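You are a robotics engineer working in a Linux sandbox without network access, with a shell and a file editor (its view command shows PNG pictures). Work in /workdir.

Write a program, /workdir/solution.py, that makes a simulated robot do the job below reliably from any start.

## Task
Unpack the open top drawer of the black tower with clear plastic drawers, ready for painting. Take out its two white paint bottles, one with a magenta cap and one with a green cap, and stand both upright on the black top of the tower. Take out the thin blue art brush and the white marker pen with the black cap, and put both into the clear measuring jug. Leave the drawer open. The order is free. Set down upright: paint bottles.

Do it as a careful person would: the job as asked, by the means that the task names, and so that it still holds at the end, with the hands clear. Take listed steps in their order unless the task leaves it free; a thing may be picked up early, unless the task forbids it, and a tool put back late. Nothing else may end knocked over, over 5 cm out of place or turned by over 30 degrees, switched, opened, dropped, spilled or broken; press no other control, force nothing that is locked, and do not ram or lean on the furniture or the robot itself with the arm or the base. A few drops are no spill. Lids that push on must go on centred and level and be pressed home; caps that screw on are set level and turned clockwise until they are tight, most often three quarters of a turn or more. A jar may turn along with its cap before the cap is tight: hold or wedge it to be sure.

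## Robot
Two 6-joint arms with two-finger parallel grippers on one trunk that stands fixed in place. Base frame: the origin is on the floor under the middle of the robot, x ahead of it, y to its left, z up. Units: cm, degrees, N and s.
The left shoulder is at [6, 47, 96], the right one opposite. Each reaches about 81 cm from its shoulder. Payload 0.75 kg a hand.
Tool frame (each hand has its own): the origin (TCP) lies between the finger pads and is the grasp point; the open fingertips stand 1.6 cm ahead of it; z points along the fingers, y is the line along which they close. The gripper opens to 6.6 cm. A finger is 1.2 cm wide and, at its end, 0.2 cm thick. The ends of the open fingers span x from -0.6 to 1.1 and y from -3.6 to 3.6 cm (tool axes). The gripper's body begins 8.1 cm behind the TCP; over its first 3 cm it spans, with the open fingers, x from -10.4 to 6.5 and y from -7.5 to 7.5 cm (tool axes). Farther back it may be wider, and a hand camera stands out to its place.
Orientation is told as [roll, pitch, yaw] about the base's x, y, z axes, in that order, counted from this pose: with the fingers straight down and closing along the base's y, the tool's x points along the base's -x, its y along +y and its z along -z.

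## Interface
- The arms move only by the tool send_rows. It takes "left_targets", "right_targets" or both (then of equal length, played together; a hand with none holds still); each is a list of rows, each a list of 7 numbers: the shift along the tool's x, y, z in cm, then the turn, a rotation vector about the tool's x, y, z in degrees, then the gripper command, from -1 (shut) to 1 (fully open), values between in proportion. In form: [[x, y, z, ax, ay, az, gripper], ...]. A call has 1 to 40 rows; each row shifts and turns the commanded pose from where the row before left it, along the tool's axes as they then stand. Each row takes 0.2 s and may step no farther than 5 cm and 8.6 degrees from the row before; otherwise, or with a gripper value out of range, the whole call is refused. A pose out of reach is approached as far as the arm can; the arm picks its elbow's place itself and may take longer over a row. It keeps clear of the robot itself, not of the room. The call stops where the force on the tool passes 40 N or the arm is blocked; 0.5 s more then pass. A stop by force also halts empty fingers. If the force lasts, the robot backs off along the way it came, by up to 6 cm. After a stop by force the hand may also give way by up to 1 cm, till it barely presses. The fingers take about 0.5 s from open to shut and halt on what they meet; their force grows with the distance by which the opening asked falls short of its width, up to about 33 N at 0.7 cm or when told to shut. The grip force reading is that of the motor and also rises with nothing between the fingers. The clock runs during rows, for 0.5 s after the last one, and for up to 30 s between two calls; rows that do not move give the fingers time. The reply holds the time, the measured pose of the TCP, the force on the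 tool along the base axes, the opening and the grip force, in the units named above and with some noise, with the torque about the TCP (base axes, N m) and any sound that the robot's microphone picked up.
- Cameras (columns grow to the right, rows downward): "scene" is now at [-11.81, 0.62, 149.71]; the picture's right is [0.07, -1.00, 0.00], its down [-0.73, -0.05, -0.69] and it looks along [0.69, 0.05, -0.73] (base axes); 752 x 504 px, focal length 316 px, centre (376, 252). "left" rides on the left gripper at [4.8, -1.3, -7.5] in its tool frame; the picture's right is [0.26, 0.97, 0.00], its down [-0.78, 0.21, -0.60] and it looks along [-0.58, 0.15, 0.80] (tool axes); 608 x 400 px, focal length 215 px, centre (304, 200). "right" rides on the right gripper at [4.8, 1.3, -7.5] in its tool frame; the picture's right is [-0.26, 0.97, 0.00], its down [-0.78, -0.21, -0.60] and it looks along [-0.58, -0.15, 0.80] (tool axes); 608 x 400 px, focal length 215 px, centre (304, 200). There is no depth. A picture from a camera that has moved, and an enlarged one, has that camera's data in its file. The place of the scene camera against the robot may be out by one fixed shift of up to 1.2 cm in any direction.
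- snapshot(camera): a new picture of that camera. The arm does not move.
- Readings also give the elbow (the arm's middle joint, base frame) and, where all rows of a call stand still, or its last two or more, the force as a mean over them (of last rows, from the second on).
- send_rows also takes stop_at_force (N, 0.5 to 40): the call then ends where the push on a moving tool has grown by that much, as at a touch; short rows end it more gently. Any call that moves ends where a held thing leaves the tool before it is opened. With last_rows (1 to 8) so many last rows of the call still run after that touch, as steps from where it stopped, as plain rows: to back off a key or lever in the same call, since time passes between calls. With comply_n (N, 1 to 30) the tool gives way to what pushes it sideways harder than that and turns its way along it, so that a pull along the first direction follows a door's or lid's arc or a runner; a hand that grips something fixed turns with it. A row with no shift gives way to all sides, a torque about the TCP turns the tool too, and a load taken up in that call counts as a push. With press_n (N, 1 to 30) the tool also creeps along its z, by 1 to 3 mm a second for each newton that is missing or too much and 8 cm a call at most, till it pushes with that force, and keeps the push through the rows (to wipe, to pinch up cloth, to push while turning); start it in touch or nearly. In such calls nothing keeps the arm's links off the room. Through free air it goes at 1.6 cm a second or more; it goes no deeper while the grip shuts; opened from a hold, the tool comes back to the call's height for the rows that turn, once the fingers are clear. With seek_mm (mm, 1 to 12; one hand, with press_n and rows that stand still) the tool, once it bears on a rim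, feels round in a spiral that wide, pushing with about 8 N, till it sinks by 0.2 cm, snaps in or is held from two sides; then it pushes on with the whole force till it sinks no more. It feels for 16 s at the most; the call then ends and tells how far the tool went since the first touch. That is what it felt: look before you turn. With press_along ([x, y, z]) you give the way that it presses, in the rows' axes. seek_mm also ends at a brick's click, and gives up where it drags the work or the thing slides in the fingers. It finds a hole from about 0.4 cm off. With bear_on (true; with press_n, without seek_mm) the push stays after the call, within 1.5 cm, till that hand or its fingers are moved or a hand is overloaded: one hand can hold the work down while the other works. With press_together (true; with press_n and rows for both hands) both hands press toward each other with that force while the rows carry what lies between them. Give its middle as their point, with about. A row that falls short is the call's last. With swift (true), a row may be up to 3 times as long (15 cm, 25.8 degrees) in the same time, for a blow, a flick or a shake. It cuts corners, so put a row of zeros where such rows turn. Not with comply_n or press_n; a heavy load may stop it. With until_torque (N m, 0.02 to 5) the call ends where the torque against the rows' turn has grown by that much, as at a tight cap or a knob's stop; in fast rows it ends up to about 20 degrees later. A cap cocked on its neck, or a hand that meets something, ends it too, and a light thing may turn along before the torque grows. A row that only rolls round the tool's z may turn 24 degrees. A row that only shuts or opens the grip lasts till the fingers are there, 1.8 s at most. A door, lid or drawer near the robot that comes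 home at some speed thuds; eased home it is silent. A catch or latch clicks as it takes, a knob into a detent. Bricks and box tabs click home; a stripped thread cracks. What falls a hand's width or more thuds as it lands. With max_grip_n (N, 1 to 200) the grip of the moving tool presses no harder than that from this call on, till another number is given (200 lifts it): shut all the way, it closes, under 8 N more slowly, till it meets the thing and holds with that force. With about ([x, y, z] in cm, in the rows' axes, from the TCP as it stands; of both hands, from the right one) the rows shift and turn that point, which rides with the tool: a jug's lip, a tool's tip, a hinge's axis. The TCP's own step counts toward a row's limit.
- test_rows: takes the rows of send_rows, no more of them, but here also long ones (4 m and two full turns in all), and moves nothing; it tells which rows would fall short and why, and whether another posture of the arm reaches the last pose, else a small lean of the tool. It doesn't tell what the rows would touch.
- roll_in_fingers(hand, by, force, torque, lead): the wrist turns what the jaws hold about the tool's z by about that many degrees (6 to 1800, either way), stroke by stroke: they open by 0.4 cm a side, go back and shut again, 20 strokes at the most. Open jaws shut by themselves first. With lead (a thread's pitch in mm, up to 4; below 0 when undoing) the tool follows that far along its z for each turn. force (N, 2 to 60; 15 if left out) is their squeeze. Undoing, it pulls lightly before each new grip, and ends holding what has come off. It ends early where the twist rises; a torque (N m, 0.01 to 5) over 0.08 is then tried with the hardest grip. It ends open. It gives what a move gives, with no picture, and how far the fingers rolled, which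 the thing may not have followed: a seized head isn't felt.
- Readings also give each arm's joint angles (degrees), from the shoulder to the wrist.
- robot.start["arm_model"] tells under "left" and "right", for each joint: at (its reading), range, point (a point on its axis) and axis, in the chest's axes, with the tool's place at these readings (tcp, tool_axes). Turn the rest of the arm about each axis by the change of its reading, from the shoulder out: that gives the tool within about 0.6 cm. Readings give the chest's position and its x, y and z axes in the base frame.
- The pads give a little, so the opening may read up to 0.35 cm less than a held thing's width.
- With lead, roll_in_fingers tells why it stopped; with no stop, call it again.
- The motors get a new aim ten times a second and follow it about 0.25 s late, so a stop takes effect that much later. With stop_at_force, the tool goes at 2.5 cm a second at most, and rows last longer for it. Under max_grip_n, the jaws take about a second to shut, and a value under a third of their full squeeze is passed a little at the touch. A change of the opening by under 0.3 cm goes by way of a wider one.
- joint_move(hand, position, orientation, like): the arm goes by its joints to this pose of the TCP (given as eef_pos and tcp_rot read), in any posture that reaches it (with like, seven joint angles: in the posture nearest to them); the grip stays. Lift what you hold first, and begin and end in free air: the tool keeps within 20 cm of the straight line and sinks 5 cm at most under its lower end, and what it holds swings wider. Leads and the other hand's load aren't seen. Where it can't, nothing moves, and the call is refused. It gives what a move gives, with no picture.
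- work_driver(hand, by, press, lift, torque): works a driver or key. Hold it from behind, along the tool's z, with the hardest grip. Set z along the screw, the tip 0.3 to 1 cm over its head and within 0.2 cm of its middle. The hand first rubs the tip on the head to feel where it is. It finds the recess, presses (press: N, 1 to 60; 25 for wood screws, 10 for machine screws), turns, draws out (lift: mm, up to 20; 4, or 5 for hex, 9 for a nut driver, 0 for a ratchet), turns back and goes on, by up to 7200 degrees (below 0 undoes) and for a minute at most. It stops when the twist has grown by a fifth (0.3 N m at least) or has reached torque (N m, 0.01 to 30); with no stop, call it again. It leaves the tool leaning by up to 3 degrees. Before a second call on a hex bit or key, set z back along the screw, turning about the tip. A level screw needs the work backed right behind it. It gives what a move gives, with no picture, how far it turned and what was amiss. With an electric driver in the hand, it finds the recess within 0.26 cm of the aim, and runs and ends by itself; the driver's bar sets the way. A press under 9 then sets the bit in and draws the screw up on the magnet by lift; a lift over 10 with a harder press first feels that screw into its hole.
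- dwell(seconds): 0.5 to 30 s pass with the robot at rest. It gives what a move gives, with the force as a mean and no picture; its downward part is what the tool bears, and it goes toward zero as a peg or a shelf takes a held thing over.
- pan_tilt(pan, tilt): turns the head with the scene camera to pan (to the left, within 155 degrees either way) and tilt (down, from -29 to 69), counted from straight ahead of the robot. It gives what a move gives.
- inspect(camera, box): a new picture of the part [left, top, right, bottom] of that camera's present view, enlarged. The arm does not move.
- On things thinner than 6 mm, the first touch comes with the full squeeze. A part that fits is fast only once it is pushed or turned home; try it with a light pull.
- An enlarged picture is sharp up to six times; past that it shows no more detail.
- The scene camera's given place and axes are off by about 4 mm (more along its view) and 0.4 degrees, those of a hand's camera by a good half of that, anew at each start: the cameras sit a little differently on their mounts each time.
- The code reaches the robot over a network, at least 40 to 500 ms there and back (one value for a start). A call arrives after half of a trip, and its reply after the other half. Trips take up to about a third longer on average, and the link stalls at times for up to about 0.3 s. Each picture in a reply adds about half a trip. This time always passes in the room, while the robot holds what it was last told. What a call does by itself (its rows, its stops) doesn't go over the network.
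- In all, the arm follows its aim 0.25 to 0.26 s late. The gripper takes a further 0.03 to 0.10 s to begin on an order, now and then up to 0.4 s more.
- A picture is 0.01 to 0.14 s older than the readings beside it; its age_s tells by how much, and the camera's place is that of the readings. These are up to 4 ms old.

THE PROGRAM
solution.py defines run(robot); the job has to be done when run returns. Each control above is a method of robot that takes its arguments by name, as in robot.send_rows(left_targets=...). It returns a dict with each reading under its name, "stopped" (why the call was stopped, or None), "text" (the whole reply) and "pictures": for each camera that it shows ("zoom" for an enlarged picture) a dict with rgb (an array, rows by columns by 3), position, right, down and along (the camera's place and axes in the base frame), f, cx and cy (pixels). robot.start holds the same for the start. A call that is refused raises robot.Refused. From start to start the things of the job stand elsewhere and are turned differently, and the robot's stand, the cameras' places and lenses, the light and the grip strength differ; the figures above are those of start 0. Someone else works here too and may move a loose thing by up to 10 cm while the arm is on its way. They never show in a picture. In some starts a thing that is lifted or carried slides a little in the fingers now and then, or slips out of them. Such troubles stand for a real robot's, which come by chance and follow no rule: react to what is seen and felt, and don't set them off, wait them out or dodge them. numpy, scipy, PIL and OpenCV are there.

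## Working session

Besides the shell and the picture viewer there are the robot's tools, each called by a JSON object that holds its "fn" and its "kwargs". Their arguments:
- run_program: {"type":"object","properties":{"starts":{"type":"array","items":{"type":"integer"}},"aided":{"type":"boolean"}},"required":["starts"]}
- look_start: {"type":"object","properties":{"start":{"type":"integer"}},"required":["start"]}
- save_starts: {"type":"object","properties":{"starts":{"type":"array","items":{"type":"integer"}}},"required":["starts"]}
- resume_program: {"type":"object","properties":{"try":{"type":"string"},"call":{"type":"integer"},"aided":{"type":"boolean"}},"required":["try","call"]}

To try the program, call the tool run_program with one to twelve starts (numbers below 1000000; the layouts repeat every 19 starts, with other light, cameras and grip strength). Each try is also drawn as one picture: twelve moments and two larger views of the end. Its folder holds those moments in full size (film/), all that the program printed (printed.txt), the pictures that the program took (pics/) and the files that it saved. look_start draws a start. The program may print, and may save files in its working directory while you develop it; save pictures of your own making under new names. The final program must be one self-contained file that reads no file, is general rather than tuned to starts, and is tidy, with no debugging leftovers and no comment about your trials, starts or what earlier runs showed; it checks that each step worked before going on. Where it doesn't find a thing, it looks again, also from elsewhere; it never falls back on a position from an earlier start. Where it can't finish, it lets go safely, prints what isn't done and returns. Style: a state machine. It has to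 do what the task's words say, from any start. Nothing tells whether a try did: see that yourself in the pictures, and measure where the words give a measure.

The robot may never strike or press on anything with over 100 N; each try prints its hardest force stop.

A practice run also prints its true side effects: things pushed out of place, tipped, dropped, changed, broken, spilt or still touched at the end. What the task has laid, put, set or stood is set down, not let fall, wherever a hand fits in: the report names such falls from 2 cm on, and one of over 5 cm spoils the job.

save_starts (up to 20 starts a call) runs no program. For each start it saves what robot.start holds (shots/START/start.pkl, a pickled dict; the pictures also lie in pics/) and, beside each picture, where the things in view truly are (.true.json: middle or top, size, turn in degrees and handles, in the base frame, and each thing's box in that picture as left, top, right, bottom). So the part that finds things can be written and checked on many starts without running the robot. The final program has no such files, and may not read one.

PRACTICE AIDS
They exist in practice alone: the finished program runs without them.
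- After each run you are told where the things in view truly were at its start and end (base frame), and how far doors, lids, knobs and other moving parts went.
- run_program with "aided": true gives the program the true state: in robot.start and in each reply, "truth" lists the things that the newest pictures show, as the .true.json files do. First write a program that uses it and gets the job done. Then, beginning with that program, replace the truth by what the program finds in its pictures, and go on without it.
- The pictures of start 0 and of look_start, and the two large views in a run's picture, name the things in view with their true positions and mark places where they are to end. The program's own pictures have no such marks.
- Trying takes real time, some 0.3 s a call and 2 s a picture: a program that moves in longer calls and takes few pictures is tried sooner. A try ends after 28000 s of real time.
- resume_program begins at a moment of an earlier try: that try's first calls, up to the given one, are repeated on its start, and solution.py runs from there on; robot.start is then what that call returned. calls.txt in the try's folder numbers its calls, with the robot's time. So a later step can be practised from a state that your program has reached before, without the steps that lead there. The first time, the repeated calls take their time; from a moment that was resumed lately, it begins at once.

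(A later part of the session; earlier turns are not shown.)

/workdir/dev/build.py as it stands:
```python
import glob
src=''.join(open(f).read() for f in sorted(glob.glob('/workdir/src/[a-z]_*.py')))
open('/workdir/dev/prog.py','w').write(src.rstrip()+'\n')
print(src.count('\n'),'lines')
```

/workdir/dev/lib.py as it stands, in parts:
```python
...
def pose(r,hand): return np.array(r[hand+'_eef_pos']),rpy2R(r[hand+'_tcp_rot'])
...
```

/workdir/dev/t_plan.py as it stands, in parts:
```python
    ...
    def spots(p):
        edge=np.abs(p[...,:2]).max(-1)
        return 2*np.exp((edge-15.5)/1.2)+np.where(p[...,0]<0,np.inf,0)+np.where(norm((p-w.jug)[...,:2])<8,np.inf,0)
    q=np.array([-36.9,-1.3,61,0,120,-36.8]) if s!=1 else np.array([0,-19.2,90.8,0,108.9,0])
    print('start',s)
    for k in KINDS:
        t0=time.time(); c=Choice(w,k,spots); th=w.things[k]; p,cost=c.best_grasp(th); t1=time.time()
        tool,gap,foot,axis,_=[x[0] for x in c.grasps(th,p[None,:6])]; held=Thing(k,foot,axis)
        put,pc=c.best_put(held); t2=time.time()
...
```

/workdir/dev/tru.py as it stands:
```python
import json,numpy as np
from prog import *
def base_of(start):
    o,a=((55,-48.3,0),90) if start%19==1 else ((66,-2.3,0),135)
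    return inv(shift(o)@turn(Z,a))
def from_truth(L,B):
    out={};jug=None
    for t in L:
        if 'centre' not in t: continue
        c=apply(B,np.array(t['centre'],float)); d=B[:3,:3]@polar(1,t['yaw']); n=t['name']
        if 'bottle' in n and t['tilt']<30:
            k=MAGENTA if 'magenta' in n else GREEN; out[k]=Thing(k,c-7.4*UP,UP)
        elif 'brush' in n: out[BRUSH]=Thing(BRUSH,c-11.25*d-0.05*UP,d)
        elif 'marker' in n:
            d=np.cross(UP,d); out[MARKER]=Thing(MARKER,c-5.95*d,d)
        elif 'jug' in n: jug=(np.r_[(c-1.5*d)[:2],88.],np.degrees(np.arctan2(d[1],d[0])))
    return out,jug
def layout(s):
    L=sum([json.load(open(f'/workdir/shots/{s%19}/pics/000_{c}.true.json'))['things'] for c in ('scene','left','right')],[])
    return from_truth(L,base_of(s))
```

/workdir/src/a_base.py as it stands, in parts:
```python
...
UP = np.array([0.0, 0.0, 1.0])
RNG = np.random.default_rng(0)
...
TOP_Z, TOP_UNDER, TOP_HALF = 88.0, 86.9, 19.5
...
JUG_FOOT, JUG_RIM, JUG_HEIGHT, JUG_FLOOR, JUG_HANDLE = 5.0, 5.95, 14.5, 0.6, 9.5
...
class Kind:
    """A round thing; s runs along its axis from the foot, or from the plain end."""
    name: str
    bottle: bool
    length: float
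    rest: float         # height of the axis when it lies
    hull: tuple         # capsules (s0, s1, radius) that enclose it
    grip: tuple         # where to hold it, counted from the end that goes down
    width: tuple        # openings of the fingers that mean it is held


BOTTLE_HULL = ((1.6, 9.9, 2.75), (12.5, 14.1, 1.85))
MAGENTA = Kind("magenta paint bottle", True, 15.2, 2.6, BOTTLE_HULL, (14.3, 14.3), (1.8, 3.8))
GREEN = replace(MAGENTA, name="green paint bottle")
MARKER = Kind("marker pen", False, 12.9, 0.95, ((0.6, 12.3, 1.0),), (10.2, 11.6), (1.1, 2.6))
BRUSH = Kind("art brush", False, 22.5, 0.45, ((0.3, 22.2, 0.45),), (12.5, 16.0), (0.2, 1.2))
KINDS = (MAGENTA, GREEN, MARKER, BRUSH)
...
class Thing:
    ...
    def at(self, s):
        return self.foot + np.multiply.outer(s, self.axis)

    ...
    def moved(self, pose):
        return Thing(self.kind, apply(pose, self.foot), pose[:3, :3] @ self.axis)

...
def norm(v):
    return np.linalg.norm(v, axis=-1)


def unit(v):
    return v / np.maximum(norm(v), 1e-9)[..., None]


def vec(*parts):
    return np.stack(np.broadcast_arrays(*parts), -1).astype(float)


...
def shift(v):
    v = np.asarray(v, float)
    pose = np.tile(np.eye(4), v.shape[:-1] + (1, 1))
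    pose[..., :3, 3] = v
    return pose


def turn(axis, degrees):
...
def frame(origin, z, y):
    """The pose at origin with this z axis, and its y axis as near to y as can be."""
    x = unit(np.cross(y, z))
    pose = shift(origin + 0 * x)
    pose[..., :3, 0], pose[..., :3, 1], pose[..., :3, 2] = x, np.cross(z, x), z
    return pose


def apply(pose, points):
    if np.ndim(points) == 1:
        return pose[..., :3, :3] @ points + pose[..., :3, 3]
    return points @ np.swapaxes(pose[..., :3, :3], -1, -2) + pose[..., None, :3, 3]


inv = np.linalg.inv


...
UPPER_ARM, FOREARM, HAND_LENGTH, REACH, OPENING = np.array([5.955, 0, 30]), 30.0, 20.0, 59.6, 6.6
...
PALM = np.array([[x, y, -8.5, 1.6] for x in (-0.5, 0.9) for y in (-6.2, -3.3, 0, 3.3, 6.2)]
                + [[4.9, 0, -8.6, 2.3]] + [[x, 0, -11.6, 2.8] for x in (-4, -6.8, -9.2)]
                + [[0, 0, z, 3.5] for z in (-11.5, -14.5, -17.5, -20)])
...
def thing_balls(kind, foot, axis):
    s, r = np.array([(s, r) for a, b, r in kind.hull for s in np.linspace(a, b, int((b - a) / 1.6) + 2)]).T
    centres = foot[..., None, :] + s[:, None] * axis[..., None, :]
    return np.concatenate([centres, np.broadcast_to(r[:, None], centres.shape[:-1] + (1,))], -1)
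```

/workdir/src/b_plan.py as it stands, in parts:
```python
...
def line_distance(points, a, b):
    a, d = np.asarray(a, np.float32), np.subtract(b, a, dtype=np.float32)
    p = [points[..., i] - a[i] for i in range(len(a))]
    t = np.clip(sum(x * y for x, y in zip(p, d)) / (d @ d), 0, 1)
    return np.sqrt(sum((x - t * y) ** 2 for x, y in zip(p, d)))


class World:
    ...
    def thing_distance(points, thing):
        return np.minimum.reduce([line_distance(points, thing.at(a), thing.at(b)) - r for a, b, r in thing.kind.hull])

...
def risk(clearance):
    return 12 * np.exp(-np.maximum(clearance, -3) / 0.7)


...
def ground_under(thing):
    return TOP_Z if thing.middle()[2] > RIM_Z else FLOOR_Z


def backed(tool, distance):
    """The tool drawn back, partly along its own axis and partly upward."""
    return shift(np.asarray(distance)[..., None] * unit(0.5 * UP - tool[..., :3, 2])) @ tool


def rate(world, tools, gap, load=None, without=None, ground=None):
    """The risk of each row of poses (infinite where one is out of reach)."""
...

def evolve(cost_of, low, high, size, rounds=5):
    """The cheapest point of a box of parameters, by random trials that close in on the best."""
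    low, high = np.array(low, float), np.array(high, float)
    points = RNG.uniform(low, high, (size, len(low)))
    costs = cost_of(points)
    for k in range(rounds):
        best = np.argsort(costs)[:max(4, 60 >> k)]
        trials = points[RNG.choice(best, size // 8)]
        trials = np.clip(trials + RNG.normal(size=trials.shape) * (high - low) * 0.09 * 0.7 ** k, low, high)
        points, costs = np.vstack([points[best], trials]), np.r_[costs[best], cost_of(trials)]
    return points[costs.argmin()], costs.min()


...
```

```bash
cd /workdir/src
python3 - <<'EOF'
s=open('b_plan.py').read()
a=s.index('def evolve('); 
s=s[:a]+'''def evolve(cost_of, low, high, size, rounds=7):
    """For each row of limits, the cheapest parameters that random trials find, and their cost."""
    low, high = (x[:, None].astype(float) for x in np.broadcast_arrays(np.atleast_2d(low), high))
    trials = RNG.uniform(low, high, (len(low), size, low.shape[2]))
    points, costs, rows = trials[:, :0], np.zeros((len(low), 0)), np.arange(len(low))[:, None]
    for k in range(rounds):
        points = np.hstack([points, trials])
        costs = np.hstack([costs, cost_of(trials.reshape(-1, low.shape[2])).reshape(len(low), -1)])
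        best = np.argsort(costs, 1)[:, :max(2, size // 25 >> k)]
        points, costs = points[rows, best], costs[rows, best]
        trials = points[:, RNG.integers(best.shape[1], size=size // 4)]
        trials = np.clip(trials + RNG.normal(size=trials.shape) * (high - low) * 0.13 * 0.72 ** k, low, high)
    return points[:, 0], costs[:, 0]


class Choice:
    """Grasps of a thing and places to let go of it, as functions of rows of parameters.

    A grasp: side of the camera, place along the thing, angle to its axis, end that goes down,
    turn about its axis, room between the fingers.
    A put: two for the place, heading of the hand, two for the lean, height over the floor of the jug.
    """
    BACK = np.array([0, 3.0, 6.5])
    PUT_LOW, PUT_HIGH = np.array([-1, -1, -70, -1, -1, 0]), np.array([1, 1, 70, 1, 1, 3])

    def __init__(self, world, kind, spots):
        self.world, self.kind, self.spots = world, kind, spots

    def grasps(self, thing, p):
        kind, upright = self.kind, thing.axis[2] > 0.7
        other_end = (p[:, 3] > 0.5) & (not kind.bottle)
        along = np.where(other_end[:, None], -thing.axis, thing.axis)
        centre = thing.at(np.where(other_end, kind.length - p[:, 1], p[:, 1]))
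        spin = p[:, 4] * (180 if upright else 28)
        tool = frame(centre, -along, (0, 1, 0) if upright else np.cross(along, UP)) @ turn(Z, spin)
        tool = tool @ turn(Y, p[:, 2]) @ turn(Z, 180 * p[:, 0])
        gap = np.minimum(2 * (1.55 if kind.bottle else kind.rest) + p[:, 5], OPENING)
        cost = 2.5 * np.exp(-(p[:, 5] - 1) / 0.6)
        if not upright:
            tips = apply(tool, np.array([[x, 0, 1.6] for x in (-0.2, 0.5)]))[..., 2].min(1)
            sunk = np.maximum(ground_under(thing) + 0.1 - tips, 0) / np.maximum(-tool[:, 2, 2], 0.3)
            tool = tool @ shift(vec(0, 0, -sunk))
            cost += (spin / 14) ** 2 + np.where(tool[:, 2, 2] > -0.55, np.inf, 0) + 0.5 * other_end * (kind is BRUSH)
        return tool, gap, cost

    def grasp_cost(self, thing, p):
        tool, gap, cost = self.grasps(thing, p)
        poses = np.concatenate([shift(3 * UP) @ tool[:, None], backed(tool[:, None], self.BACK)], 1)
        cost += rate(self.world, poses, gap, None, self.kind, ground_under(thing))
        return cost + risk((self.world.thing_distance(apply(tool, PALM[:, :3]), thing) - PALM[:, 3]).min(1))

    def puts(self, foot, axis, p):
        """The thing's foot and axis are given in the tool's frame."""
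        world, kind = self.world, self.kind
        if kind.bottle:
            place, along = vec(16 * p[:, 0], 16 * p[:, 1], TOP_Z), UP
            cost = self.spots(place)
        else:
            other_end = (norm(foot) < kind.length / 2)[..., None]
            foot, axis = np.where(other_end, foot + kind.length * axis, foot), np.where(other_end, -axis, axis)
            place = world.jug + vec(3.3 * p[:, 0], 3.3 * p[:, 1], JUG_FLOOR + 0.4 + p[:, 5])
            along = unit(vec(0.6 * p[:, 3], 0.6 * p[:, 4], 1))
            cost = 0.7 * p[:, 5] + 0.5 * p[:, 5] ** 2
        outward = unit((place - apply(world.arm.base, world.arm.shoulder[:3, 3])) * [1, 1, 0])
        return frame(place, along, outward) @ turn(Z, p[:, 2]) @ inv(frame(foot, axis, UP)), cost

    def put_cost(self, foot, axis, p):
        tool, cost = self.puts(foot, axis, p)
        load, gap = thing_balls(self.kind, foot, axis), self.kind.width[1]
        cost += rate(self.world, shift(vec(0, 0, [0, 3.5])) @ tool[:, None], gap - 0.6, load, self.kind, TOP_Z)
        return cost + rate(self.world, backed(tool[:, None], self.BACK[::2]), gap + 1, None, self.kind, TOP_Z)

    def best_put(self, held):
        p, cost = evolve(lambda p: self.put_cost(held.foot, held.axis, p), self.PUT_LOW, self.PUT_HIGH, 1600, 9)
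        return self.puts(held.foot, held.axis, p)[0][0], cost[0]

    def best_grasp(self, thing):
        """Parameters of the grasp that serves best for both taking and putting, and its cost."""
        ways = np.array([(side, s, angle) for side in (0, 1) for s in self.kind.grip for angle in self.kind.angles])
        limits = [np.hstack([ways, np.tile(x, (len(ways), 1))]) for x in ((0, -1, 1.2), (1, 1, 3.4))]
        p, cost = evolve(lambda p: self.grasp_cost(thing, p), *limits, 80, 5)
        good = np.argsort(cost)[:14]
        p, cost = p[good], cost[good]
        back = inv(self.grasps(thing, p)[0])
        foot, axis = apply(back, thing.foot), back[:, :3, :3] @ thing.axis

        def put_cost(trials):
            each = len(trials) // len(p)
            return self.put_cost(np.repeat(foot, each, 0), np.repeat(axis, each, 0), trials)

        cost += evolve(put_cost, np.tile(self.PUT_LOW, (len(p), 1)), self.PUT_HIGH, 240)[1]
        return p[cost.argmin()], cost.min()


'''
open('b_plan.py','w').write(s)
s=open('a_base.py').read()
s=s.replace('''    grip: tuple         # where to hold it, counted from the end that goes down
''','''    grip: tuple         # places to hold it, counted from the end that goes down
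    angles: range       # between its axis and the fingers
''')
s=s.replace('(14.3, 14.3), (1.8','(14.3,), range(15, 96, 8), (1.8').replace('(10.2, 11.6), (1.1','(11.4,), range(37, 80, 6), (1.1').replace('(12.5, 16.0), (0.2','(13.0, 15.5), range(46, 95, 8), (0.2')
s=s.replace('''inv = np.linalg.inv
''','''def inv(pose):
    back = pose.copy()
    back[..., :3, :3] = np.swapaxes(pose[..., :3, :3], -1, -2)
    back[..., :3, 3] = -(back[..., :3, :3] @ pose[..., :3, 3:])[..., 0]
    return back
''')
open('a_base.py','w').write(s)
s=open('../dev/t_plan.py').read()
s=s.replace("tool,gap,foot,axis,_=[x[0] for x in c.grasps(th,p[None,:6])]; held=Thing(k,foot,axis)","tool,gap,_=[x[0] for x in c.grasps(th,p[None])]; held=th.moved(inv(tool)); foot,axis=held.foot,held.axis")
s=s.replace("        return 2*np","        sh=apply(arm.base,arm.shoulder[:3,3])\n        return 3*np.exp(-(line_distance(p[...,:2],w.jug[:2],sh[:2])/7)**2)+2*np")
s=s.replace("print('start',s)","print('start',s,flush=True)")
open('../dev/t_plan.py','w').write(s)
EOF
cd /workdir/dev; python3 build.py; export OMP_NUM_THREADS=1; (python3 t_plan.py 0 1 2 3 4 5 6 7 8 9 > /tmp/o1 2>&1 &  python3 t_plan.py 10 11 12 13 14 15 16 17 18 > /tmp/o2 2>&1; wait); cat /tmp/o1 /tmp/o2
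```

```text
486 lines
start 0
 magenta cost 7.5 put 0.2 [ 1.  14.3 87.   0.8  0.4  2. ] clr 0.5 3.0 paths 1.0 -0.2 foot [ 8.5  9.1 88. ] [0. 0. 1.] t [0.7 0.3 0.5 1. ]
 green p cost 1.5 put 1.2 [ 1.  14.3 63.   0.  -0.6  3.2] clr 2.9 2.5 paths 3.7 1.8 foot [14.4 14.4 88. ] [0. 0. 1.] t [0.6 0.3 0.4 0.6]
 marker  cost 5.8 put 5.0 [ 0.  11.4 61.   0.7 -0.3  3.3] clr 2.2 1.8 paths 2.8 2.2 foot [  9.9  -7.  103.3] [ 0.2 -0.1 -1. ] t [0.8 0.3 0.6 0.9]
 art bru cost 1.2 put 0.7 [ 0.  15.5 78.   0.   0.   3.3] clr 3.0 2.5 paths 3.0 2.7 foot [14.6 -7.6 89. ] [-0.3  0.1  0.9] t [0.9 0.4 0.5 0.9]
start 1
 magenta cost 7.5 put 0.2 [ 1.  14.3 55.   0.9  0.1  3.1] clr 0.6 3.0 paths 2.5 0.7 foot [ 0.1 -9.8 88. ] [-0.  0.  1.] t [0.9 0.4 0.6 0.8]
 green p cost 0.7 put 0.2 [ 1.  14.3 55.   0.6 -0.3  2.9] clr 3.2 3.0 paths 3.6 1.8 foot [ 10.3 -10.3  88. ] [0. 0. 1.] t [0.9 0.4 0.6 0.5]
 marker  cost 195.5 put 2.1 [ 1.  11.4 37.   0.   0.   3.3] clr -1.9 1.9 paths -1.4 -1.7 foot [ 5.5 11.4 89.2] [ 0.1 -0.3  0.9] t [0.8 0.4 0.6 1. ]
 art bru cost 4.4 put 1.4 [ 0.  15.5 86.   0.2  0.5  3.3] clr 3.0 2.2 paths 2.5 2.3 foot [ 4.4 11.  89.4] [ 0.3 -0.3  0.9] t [0.9 0.4 0.5 1. ]
start 2
 magenta cost 1.0 put 0.2 [ 1.  14.3 63.   0.2  0.1  3. ] clr 2.5 3.0 paths 3.6 1.8 foot [ 9.5 -9.5 88. ] [-0.  0.  1.] t [0.6 0.3 0.5 0.7]
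 green p cost 3.1 put 1.8 [ 1.  14.3 47.   0.  -0.9  3.4] clr 1.7 2.3 paths 3.7 1.0 foot [ 15. -15.  88.] [0. 0. 1.] t [0.5 0.3 0.4 0.8]
 marker  cost 5.1 put 3.2 [ 0.  11.4 55.   0.9 -0.3  3.2] clr 2.2 1.7 paths 2.4 2.2 foot [ 10.3   7.1 102. ] [ 0.2  0.2 -1. ] t [0.9 0.3 0.5 0.7]
 art bru cost 0.8 put 0.4 [ 1.  15.5 62.   0.4  0.1  3.1] clr 3.0 2.9 paths 3.1 -0.1 foot [14.6  8.6 89. ] [-0.2 -0.1  1. ] t [0.8 0.4 0.7 1.5]
start 3
 magenta cost 0.6 put 0.6 [ 1.  14.3 55.   0.5  0.4  3.4] clr 5.5 3.0 paths 3.7 1.8 foot [ 12.9 -12.9  88. ] [-0.  0.  1.] t [0.7 0.4 0.6 0.8]
 green p cost 2.8 put 1.7 [ 1.  14.3 39.   0.5 -0.8  3. ] clr 2.0 2.5 paths 3.6 1.8 foot [15. 15. 88.] [ 0. -0.  1.] t [0.7 0.4 0.7 0.7]
 marker  cost 6.3 put 5.0 [ 0.  11.4 55.   0.9 -0.4  3. ] clr 2.3 1.9 paths 2.4 2.3 foot [  8.8   1.1 103.6] [ 0.2  0.  -1. ] t [0.7 0.4 0.5 0.9]
 art bru cost 1.3 put 0.2 [ 0.  15.5 54.   0.9  0.2  3.4] clr 3.0 3.0 paths 4.5 2.5 foot [  8.7   0.9 111.4] [ 0.1 -0.  -1. ] t [0.7 0.3 0.5 1.3]
start 4
 magenta cost 7.0 put 0.2 [ 1.  14.3 47.   0.1  0.8  1.4] clr 0.6 3.0 paths 2.6 0.3 foot [ 9.4  9.4 88. ] [-0. -0.  1.] t [0.6 0.3 0.5 0.8]
 green p cost 2.2 put 1.7 [ 0.  14.3 71.   0.4 -0.2  3.3] clr 2.5 2.2 paths 2.4 1.8 foot [14.9 14.9 88. ] [-0. -0.  1.] t [0.8 0.4 0.7 0.8]
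 marker  cost 6.3 put 4.7 [ 0.  11.4 61.   0.9 -0.3  3.2] clr 2.3 1.8 paths 2.9 2.3 foot [ 11.3 -11.  103. ] [ 0.3  0.1 -1. ] t [0.9 0.3 0.7 0.9]
 art bru cost 1.0 put 0.3 [ 0.  15.5 62.   0.2 -0.2  3.4] clr 3.0 3.0 paths 4.5 2.2 foot [13.6 -8.9 89. ] [-0.1 -0.1  1. ] t [1.  0.4 0.7 1.4]
start 5
 magenta cost 3.0 put 0.2 [ 1.  14.3 55.   0.7  0.4  2.2] clr 1.1 3.0 paths 2.6 0.4 foot [ 10.7 -10.7  88. ] [-0.  0.  1.] t [0.7 0.3 0.5 0.6]
 green p cost 2.5 put 2.1 [ 1.  14.3 39.   0.  -0.9  3.3] clr 3.2 2.3 paths 3.7 1.8 foot [14.9 14.9 88. ] [ 0. -0.  1.] t [0.6 0.3 0.6 0.7]
 marker  cost 8.7 put 6.1 [ 0.  11.4 61.   0.7 -0.3  3.2] clr 2.3 1.8 paths 2.9 2.3 foot [  6.    4.1 104. ] [ 0.1  0.1 -1. ] t [0.8 0.3 0.7 0.7]
 art bru cost 1.9 put 0.9 [ 1.  15.5 70.   0.  -0.2  3.4] clr 2.8 2.3 paths 2.7 -0.5 foot [10.8  5.7 89.1] [-0.2 -0.1  1. ] t [0.8 0.4 0.8 1. ]
start 6
 magenta cost 1.6 put 0.4 [ 1.  14.3 63.   0.3  0.3  2.2] clr 1.9 3.0 paths 3.4 1.8 foot [ 11.9 -12.   88. ] [-0.  0.  1.] t [0.8 0.3 0.5 0.6]
 green p cost 1.6 put 0.8 [ 1.  14.3 39.   0.2 -0.5  3.1] clr 2.0 3.0 paths 3.7 0.3 foot [13.3 13.3 88. ] [-0. -0.  1.] t [0.5 0.2 0.4 0.5]
 marker  cost 7.4 put 5.1 [ 0.  11.4 55.   1.  -0.3  3.3] clr 2.2 1.6 paths 2.4 2.2 foot [  7.5   0.6 103.4] [ 0.1  0.  -1. ] t [0.6 0.3 0.5 0.9]
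 art bru cost 1.5 put 0.7 [ 0.  15.5 78.   0.7 -0.   3.4] clr 3.0 2.5 paths 3.7 2.7 foot [  5.2  -0.7 110.4] [ 0.3  0.1 -1. ] t [0.9 0.3 0.5 1.1]
start 7
 magenta cost 4.1 put 0.3 [ 1.  14.3 95.   0.8  0.3  1.8] clr 1.2 3.0 paths 3.3 1.3 foot [ 11.2 -11.2  88. ] [-0. -0.  1.] t [0.8 0.4 0.7 0.8]
 green p cost 2.5 put 1.4 [ 1.  14.3 31.   0.1 -0.5  2.8] clr 1.7 3.0 paths 3.6 -0.2 foot [14.3 14.3 88. ] [-0.  0.  1.] t [0.6 0.3 0.5 0.8]
 marker  cost 8.3 put 6.6 [ 0.  11.4 61.   0.6 -0.4  3.3] clr 2.4 1.7 paths 3.0 2.4 foot [  5.4   3.5 104.1] [ 0.1 -0.  -1. ] t [0.9 0.4 0.6 1. ]
 art bru cost 1.5 put 0.3 [ 0.  15.5 62.   1.   0.2  3.4] clr 3.0 3.0 paths 2.7 3.0 foot [  5.4   3.7 111.4] [ 0.1 -0.  -1. ] t [0.9 0.4 0.6 1.2]
start 8
 magenta cost 0.7 put 0.2 [ 1.  14.3 47.   0.2  0.4  3. ] clr 2.3 3.0 paths 3.6 1.6 foot [ 10.2 -10.2  88. ] [-0. -0.  1.] t [0.7 0.4 0.6 0.9]
 green p cost 1.6 put 1.3 [ 1.  14.3 63.   0.2 -0.5  3.4] clr 3.1 2.5 paths 3.5 1.8 foot [14.1 -3.2 88. ] [-0. -0.  1.] t [0.8 0.4 0.4 0.7]
 marker  cost 9.9 put 8.2 [ 0.  11.4 67.   0.9 -0.3  3.4] clr 2.3 1.7 paths 2.9 2.3 foot [  4.1   9.6 104.5] [ 0.1 -0.1 -1. ] t [0.6 0.3 0.6 0.9]
 art bru cost 1.7 put 0.4 [ 0.  15.5 70.   0.1 -0.3  3.4] clr 3.0 2.9 paths 3.6 2.5 foot [ 7.1 10.3 89. ] [-0.2 -0.1  1. ] t [0.7 0.3 0.5 1.2]
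start 9
 magenta cost 0.5 put 0.2 [ 1.  14.3 55.   0.1  0.1  3.1] clr 3.7 3.0 paths 3.6 1.8 foot [ 9.7 -9.8 88. ] [-0.  0.  1.] t [0.6 0.4 0.7 1. ]
 green p cost 1.9 put 1.8 [ 0.  14.3 63.   0.9 -0.3  3.4] clr 5.1 2.4 paths 3.7 1.8 foot [14.4 -3.4 88. ] [-0. -0.  1.] t [0.8 0.4 0.7 1.1]
 marker  cost 7.3 put 4.9 [ 0.  11.4 55.   1.  -0.3  3.4] clr 2.2 1.7 paths 2.4 2.2 foot [  7.2   6.4 103.6] [ 0.1  0.1 -1. ] t [0.8 0.3 0.5 1. ]
 art bru cost 1.2 put 0.3 [ 0.  15.5 70.   0.7  0.   3.4] clr 3.0 3.0 paths 4.2 2.6 foot [  6.    5.8 110.8] [ 0.2  0.1 -1. ] t [0.9 0.3 0.4 1.3]
start 10
 magenta cost 0.5 put 0.4 [ 1.  14.3 55.   0.9  0.3  3.4] clr 4.6 3.0 paths 3.7 1.8 foot [11.5 11.7 88. ] [0. 0. 1.] t [0.6 0.3 0.4 0.6]
 green p cost 0.7 put 0.7 [ 1.  14.3 63.   0.  -0.5  3.4] clr 5.4 3.0 paths 3.7 1.8 foot [ 13. -13.  88.] [-0.  0.  1.] t [0.5 0.3 0.6 1. ]
 marker  cost 9.0 put 7.4 [ 0.  11.4 61.   0.7 -0.3  3.3] clr 2.2 1.5 paths 2.8 2.2 foot [  5.2  -2.6 104.2] [ 0.1  0.  -1. ] t [0.7 0.4 0.6 0.7]
 art bru cost 1.8 put 0.3 [ 0.  15.5 62.   0.5 -0.2  3.3] clr 3.0 3.0 paths 3.0 0.2 foot [  5.7  -2.6 111.4] [ 0.1  0.1 -1. ] t [0.7 0.4 0.6 1.1]
start 11
 magenta cost 0.3 put 0.2 [ 1.  14.3 47.   0.7  0.3  3.4] clr 5.1 3.0 paths 3.7 1.8 foot [ 9.8 -8.5 88. ] [-0. -0.  1.] t [0.5 0.3 0.5 0.7]
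 green p cost 1.2 put 1.2 [ 1.  14.3 39.   0.4 -0.7  3.4] clr 6.2 2.8 paths 3.7 1.8 foot [13.6 -1.2 88. ] [0. 0. 1.] t [0.6 0.3 0.4 0.7]
 marker  cost 6.7 put 5.3 [ 0.  11.4 61.   0.6 -0.4  3.1] clr 2.4 1.7 paths 3.1 2.4 foot [  7.5   9.6 103.3] [ 0.2  0.2 -1. ] t [0.7 0.3 0.4 0.9]
 art bru cost 10.8 put 1.5 [ 0.  15.5 86.   0.8  1.   3.4] clr 1.9 2.2 paths 1.2 0.9 foot [  5.1  12.4 110.4] [ 0.3 -0.1 -0.9] t [0.7 0.4 0.5 1.1]
start 12
 magenta cost 0.9 put 0.6 [ 0.  14.3 63.   0.5  0.1  3.2] clr 3.0 3.0 paths 3.5 1.8 foot [ 13. -13.  88.] [-0.  0.  1.] t [0.5 0.3 0.5 0.6]
 green p cost 1.0 put 0.6 [ 1.  14.3 63.   0.4 -0.3  3.1] clr 2.9 3.0 paths 3.6 1.8 foot [13.5 13.5 88. ] [ 0. -0.  1.] t [0.7 0.3 0.6 0.8]
 marker  cost 8.8 put 7.1 [ 0.  11.4 61.   0.7 -0.3  3.3] clr 2.3 1.6 paths 2.9 2.0 foot [  5.3  -2.2 104.3] [ 0.  0. -1.] t [0.8 0.3 0.8 0.8]
 art bru cost 4.7 put 0.4 [ 0.  15.5 54.   0.9 -0.8  3. ] clr 3.0 3.0 paths 2.8 -0.0 foot [  8.1  -1.6 111.5] [ 0. -0. -1.] t [0.9 0.4 0.7 1. ]
start 13
 magenta cost 1.8 put 0.2 [ 1.  14.3 71.   0.8  0.3  2. ] clr 1.6 3.0 paths 3.4 1.8 foot [ 9.3 -9.3 88. ] [0. 0. 1.] t [0.7 0.4 0.6 0.6]
 green p cost 2.5 put 1.6 [ 1.  14.3 55.   0.6 -0.5  3.3] clr 1.9 2.4 paths 3.7 0.5 foot [ 14.9 -14.9  88. ] [ 0. -0.  1.] t [0.6 0.4 0.7 0.9]
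 marker  cost 6.2 put 3.9 [ 0.  11.4 55.   0.9 -0.4  3. ] clr 2.3 1.7 paths 2.4 2.3 foot [  8.8   8.5 102.8] [ 0.2 -0.1 -1. ] t [1.  0.4 0.6 1.1]
 art bru cost 8.8 put 1.5 [ 0.  15.5 86.   0.3  1.   3.4] clr 1.1 2.2 paths 1.4 0.3 foot [12.8 10.2 89.4] [-0.2 -0.3  0.9] t [1.  0.4 0.8 0.8]
start 14
 magenta cost 1.6 put 0.5 [ 1.  14.3 39.   0.4  0.5  2.5] clr 1.8 3.0 paths 3.5 0.1 foot [13.  -9.4 88. ] [-0.  0.  1.] t [0.7 0.2 0.4 0.6]
 green p cost 3.8 put 2.5 [ 1.  14.3 39.   0.8 -0.8  2.3] clr 1.8 2.6 paths 3.4 1.4 foot [15.1 15.2 88. ] [ 0. -0.  1.] t [0.7 0.2 0.4 0.6]
 marker  cost 6.5 put 4.9 [ 0.  11.4 55.   0.8 -0.3  3.1] clr 2.2 1.7 paths 2.4 2.2 foot [  7.4   4.7 103.4] [ 0.1  0.1 -1. ] t [0.7 0.3 0.5 0.8]
 art bru cost 1.1 put 0.2 [ 0.  15.5 54.   0.5  0.3  3.4] clr 3.0 3.0 paths 4.0 2.7 foot [ 9.3  4.9 89. ] [-0. -0.  1.] t [0.8 0.3 0.7 1.4]
start 15
 magenta cost 5.4 put 0.2 [ 1.  14.3 87.   0.9  0.4  2.3] clr 0.7 3.0 paths 2.2 0.7 foot [ 8.5 -8.4 88. ] [ 0. -0.  1.] t [0.8 0.4 0.6 0.6]
 green p cost 1.1 put 0.9 [ 1.  14.3 47.   0.9 -0.7  3.3] clr 3.2 2.9 paths 3.7 1.8 foot [13.2 -1.5 88. ] [-0. -0.  1.] t [0.7 0.4 0.7 0.7]
 marker  cost 7.2 put 4.6 [ 0.  11.4 61.   0.7 -0.3  3.2] clr 2.3 1.7 paths 2.9 2.3 foot [  7.8  11.  103. ] [ 0.2 -0.1 -1. ] t [0.7 0.4 0.5 1.1]
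 art bru cost 1.3 put 0.4 [ 1.  15.5 62.   0.7  0.1  3.4] clr 3.0 2.9 paths 3.1 0.3 foot [  8.1   9.2 111.1] [ 0.2  0.1 -1. ] t [1.  0.5 0.8 1.3]
start 16
 magenta cost 0.6 put 0.2 [ 1.  14.3 55.   0.8  0.4  3. ] clr 2.5 3.0 paths 3.6 1.8 foot [ 8.6  8.6 88. ] [-0. -0.  1.] t [0.8 0.4 0.7 0.8]
 green p cost 3.7 put 1.0 [ 1.  14.3 55.   0.2 -0.6  2.6] clr 1.1 2.6 paths 3.3 0.8 foot [14.3 14.3 88. ] [ 0. -0.  1.] t [0.7 0.3 0.4 0.6]
 marker  cost 7.7 put 6.2 [ 0.  11.4 61.   0.8 -0.3  3.4] clr 2.3 1.7 paths 2.8 2.3 foot [  7.9 -10.7 104. ] [ 0.1  0.  -1. ] t [0.7 0.3 0.5 1. ]
 art bru cost 1.6 put 1.0 [ 1.  15.5 70.   0.2  0.1  3.4] clr 3.0 2.4 paths 4.0 -0.1 foot [12.8 -9.6 89.1] [-0.2 -0.1  1. ] t [0.7 0.4 0.7 1.2]
start 17
 magenta cost 3.3 put 0.3 [ 1.  14.3 47.   0.6  0.5  3. ] clr 1.0 3.0 paths 2.8 -0.2 foot [ 11.7 -11.7  88. ] [-0. -0.  1.] t [0.6 0.3 0.4 0.8]
 green p cost 1.2 put 1.1 [ 1.  14.3 55.   0.2 -0.3  3.4] clr 5.8 3.0 paths 3.7 1.8 foot [11.5 13.9 88. ] [-0. -0.  1.] t [0.5 0.3 0.6 0.7]
 marker  cost 7.1 put 6.1 [ 0.  11.4 61.   0.6 -0.4  3.3] clr 2.4 1.8 paths 3.0 2.4 foot [  6.3   3.  104. ] [ 0.1 -0.  -1. ] t [0.8 0.5 0.8 1.2]
 art bru cost 2.8 put 0.4 [ 1.  15.5 62.   0.4 -0.5  3.4] clr 2.8 2.9 paths 1.9 1.6 foot [10.7  2.3 89. ] [-0.2 -0.   1. ] t [0.8 0.3 0.5 1.2]
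start 18
 magenta cost 0.3 put 0.2 [ 1.  14.3 55.   0.8  0.2  3.4] clr 4.8 3.0 paths 3.7 1.8 foot [ 9. -9. 88.] [-0. -0.  1.] t [0.5 0.3 0.6 0.8]
 green p cost 1.3 put 1.1 [ 1.  14.3 55.   0.  -0.2  3.4] clr 4.8 2.7 paths 3.7 1.8 foot [13.6 -2.2 88. ] [-0. -0.  1.] t [0.5 0.3 0.6 0.8]
 marker  cost 5.2 put 3.3 [ 0.  11.4 55.   0.8 -0.3  3.4] clr 2.2 1.8 paths 2.4 2.2 foot [ 10.8  10.8 102.6] [ 0.2 -0.1 -1. ] t [0.7 0.3 0.3 0.8]
 art bru cost 3.0 put 0.3 [ 0.  15.5 62.   0.  -0.7  3.4] clr 2.0 3.0 paths 3.5 2.0 foot [13.7  8.3 89. ] [-0.1  0.1  1. ] t [0.8 0.3 0.5 1. ]
```

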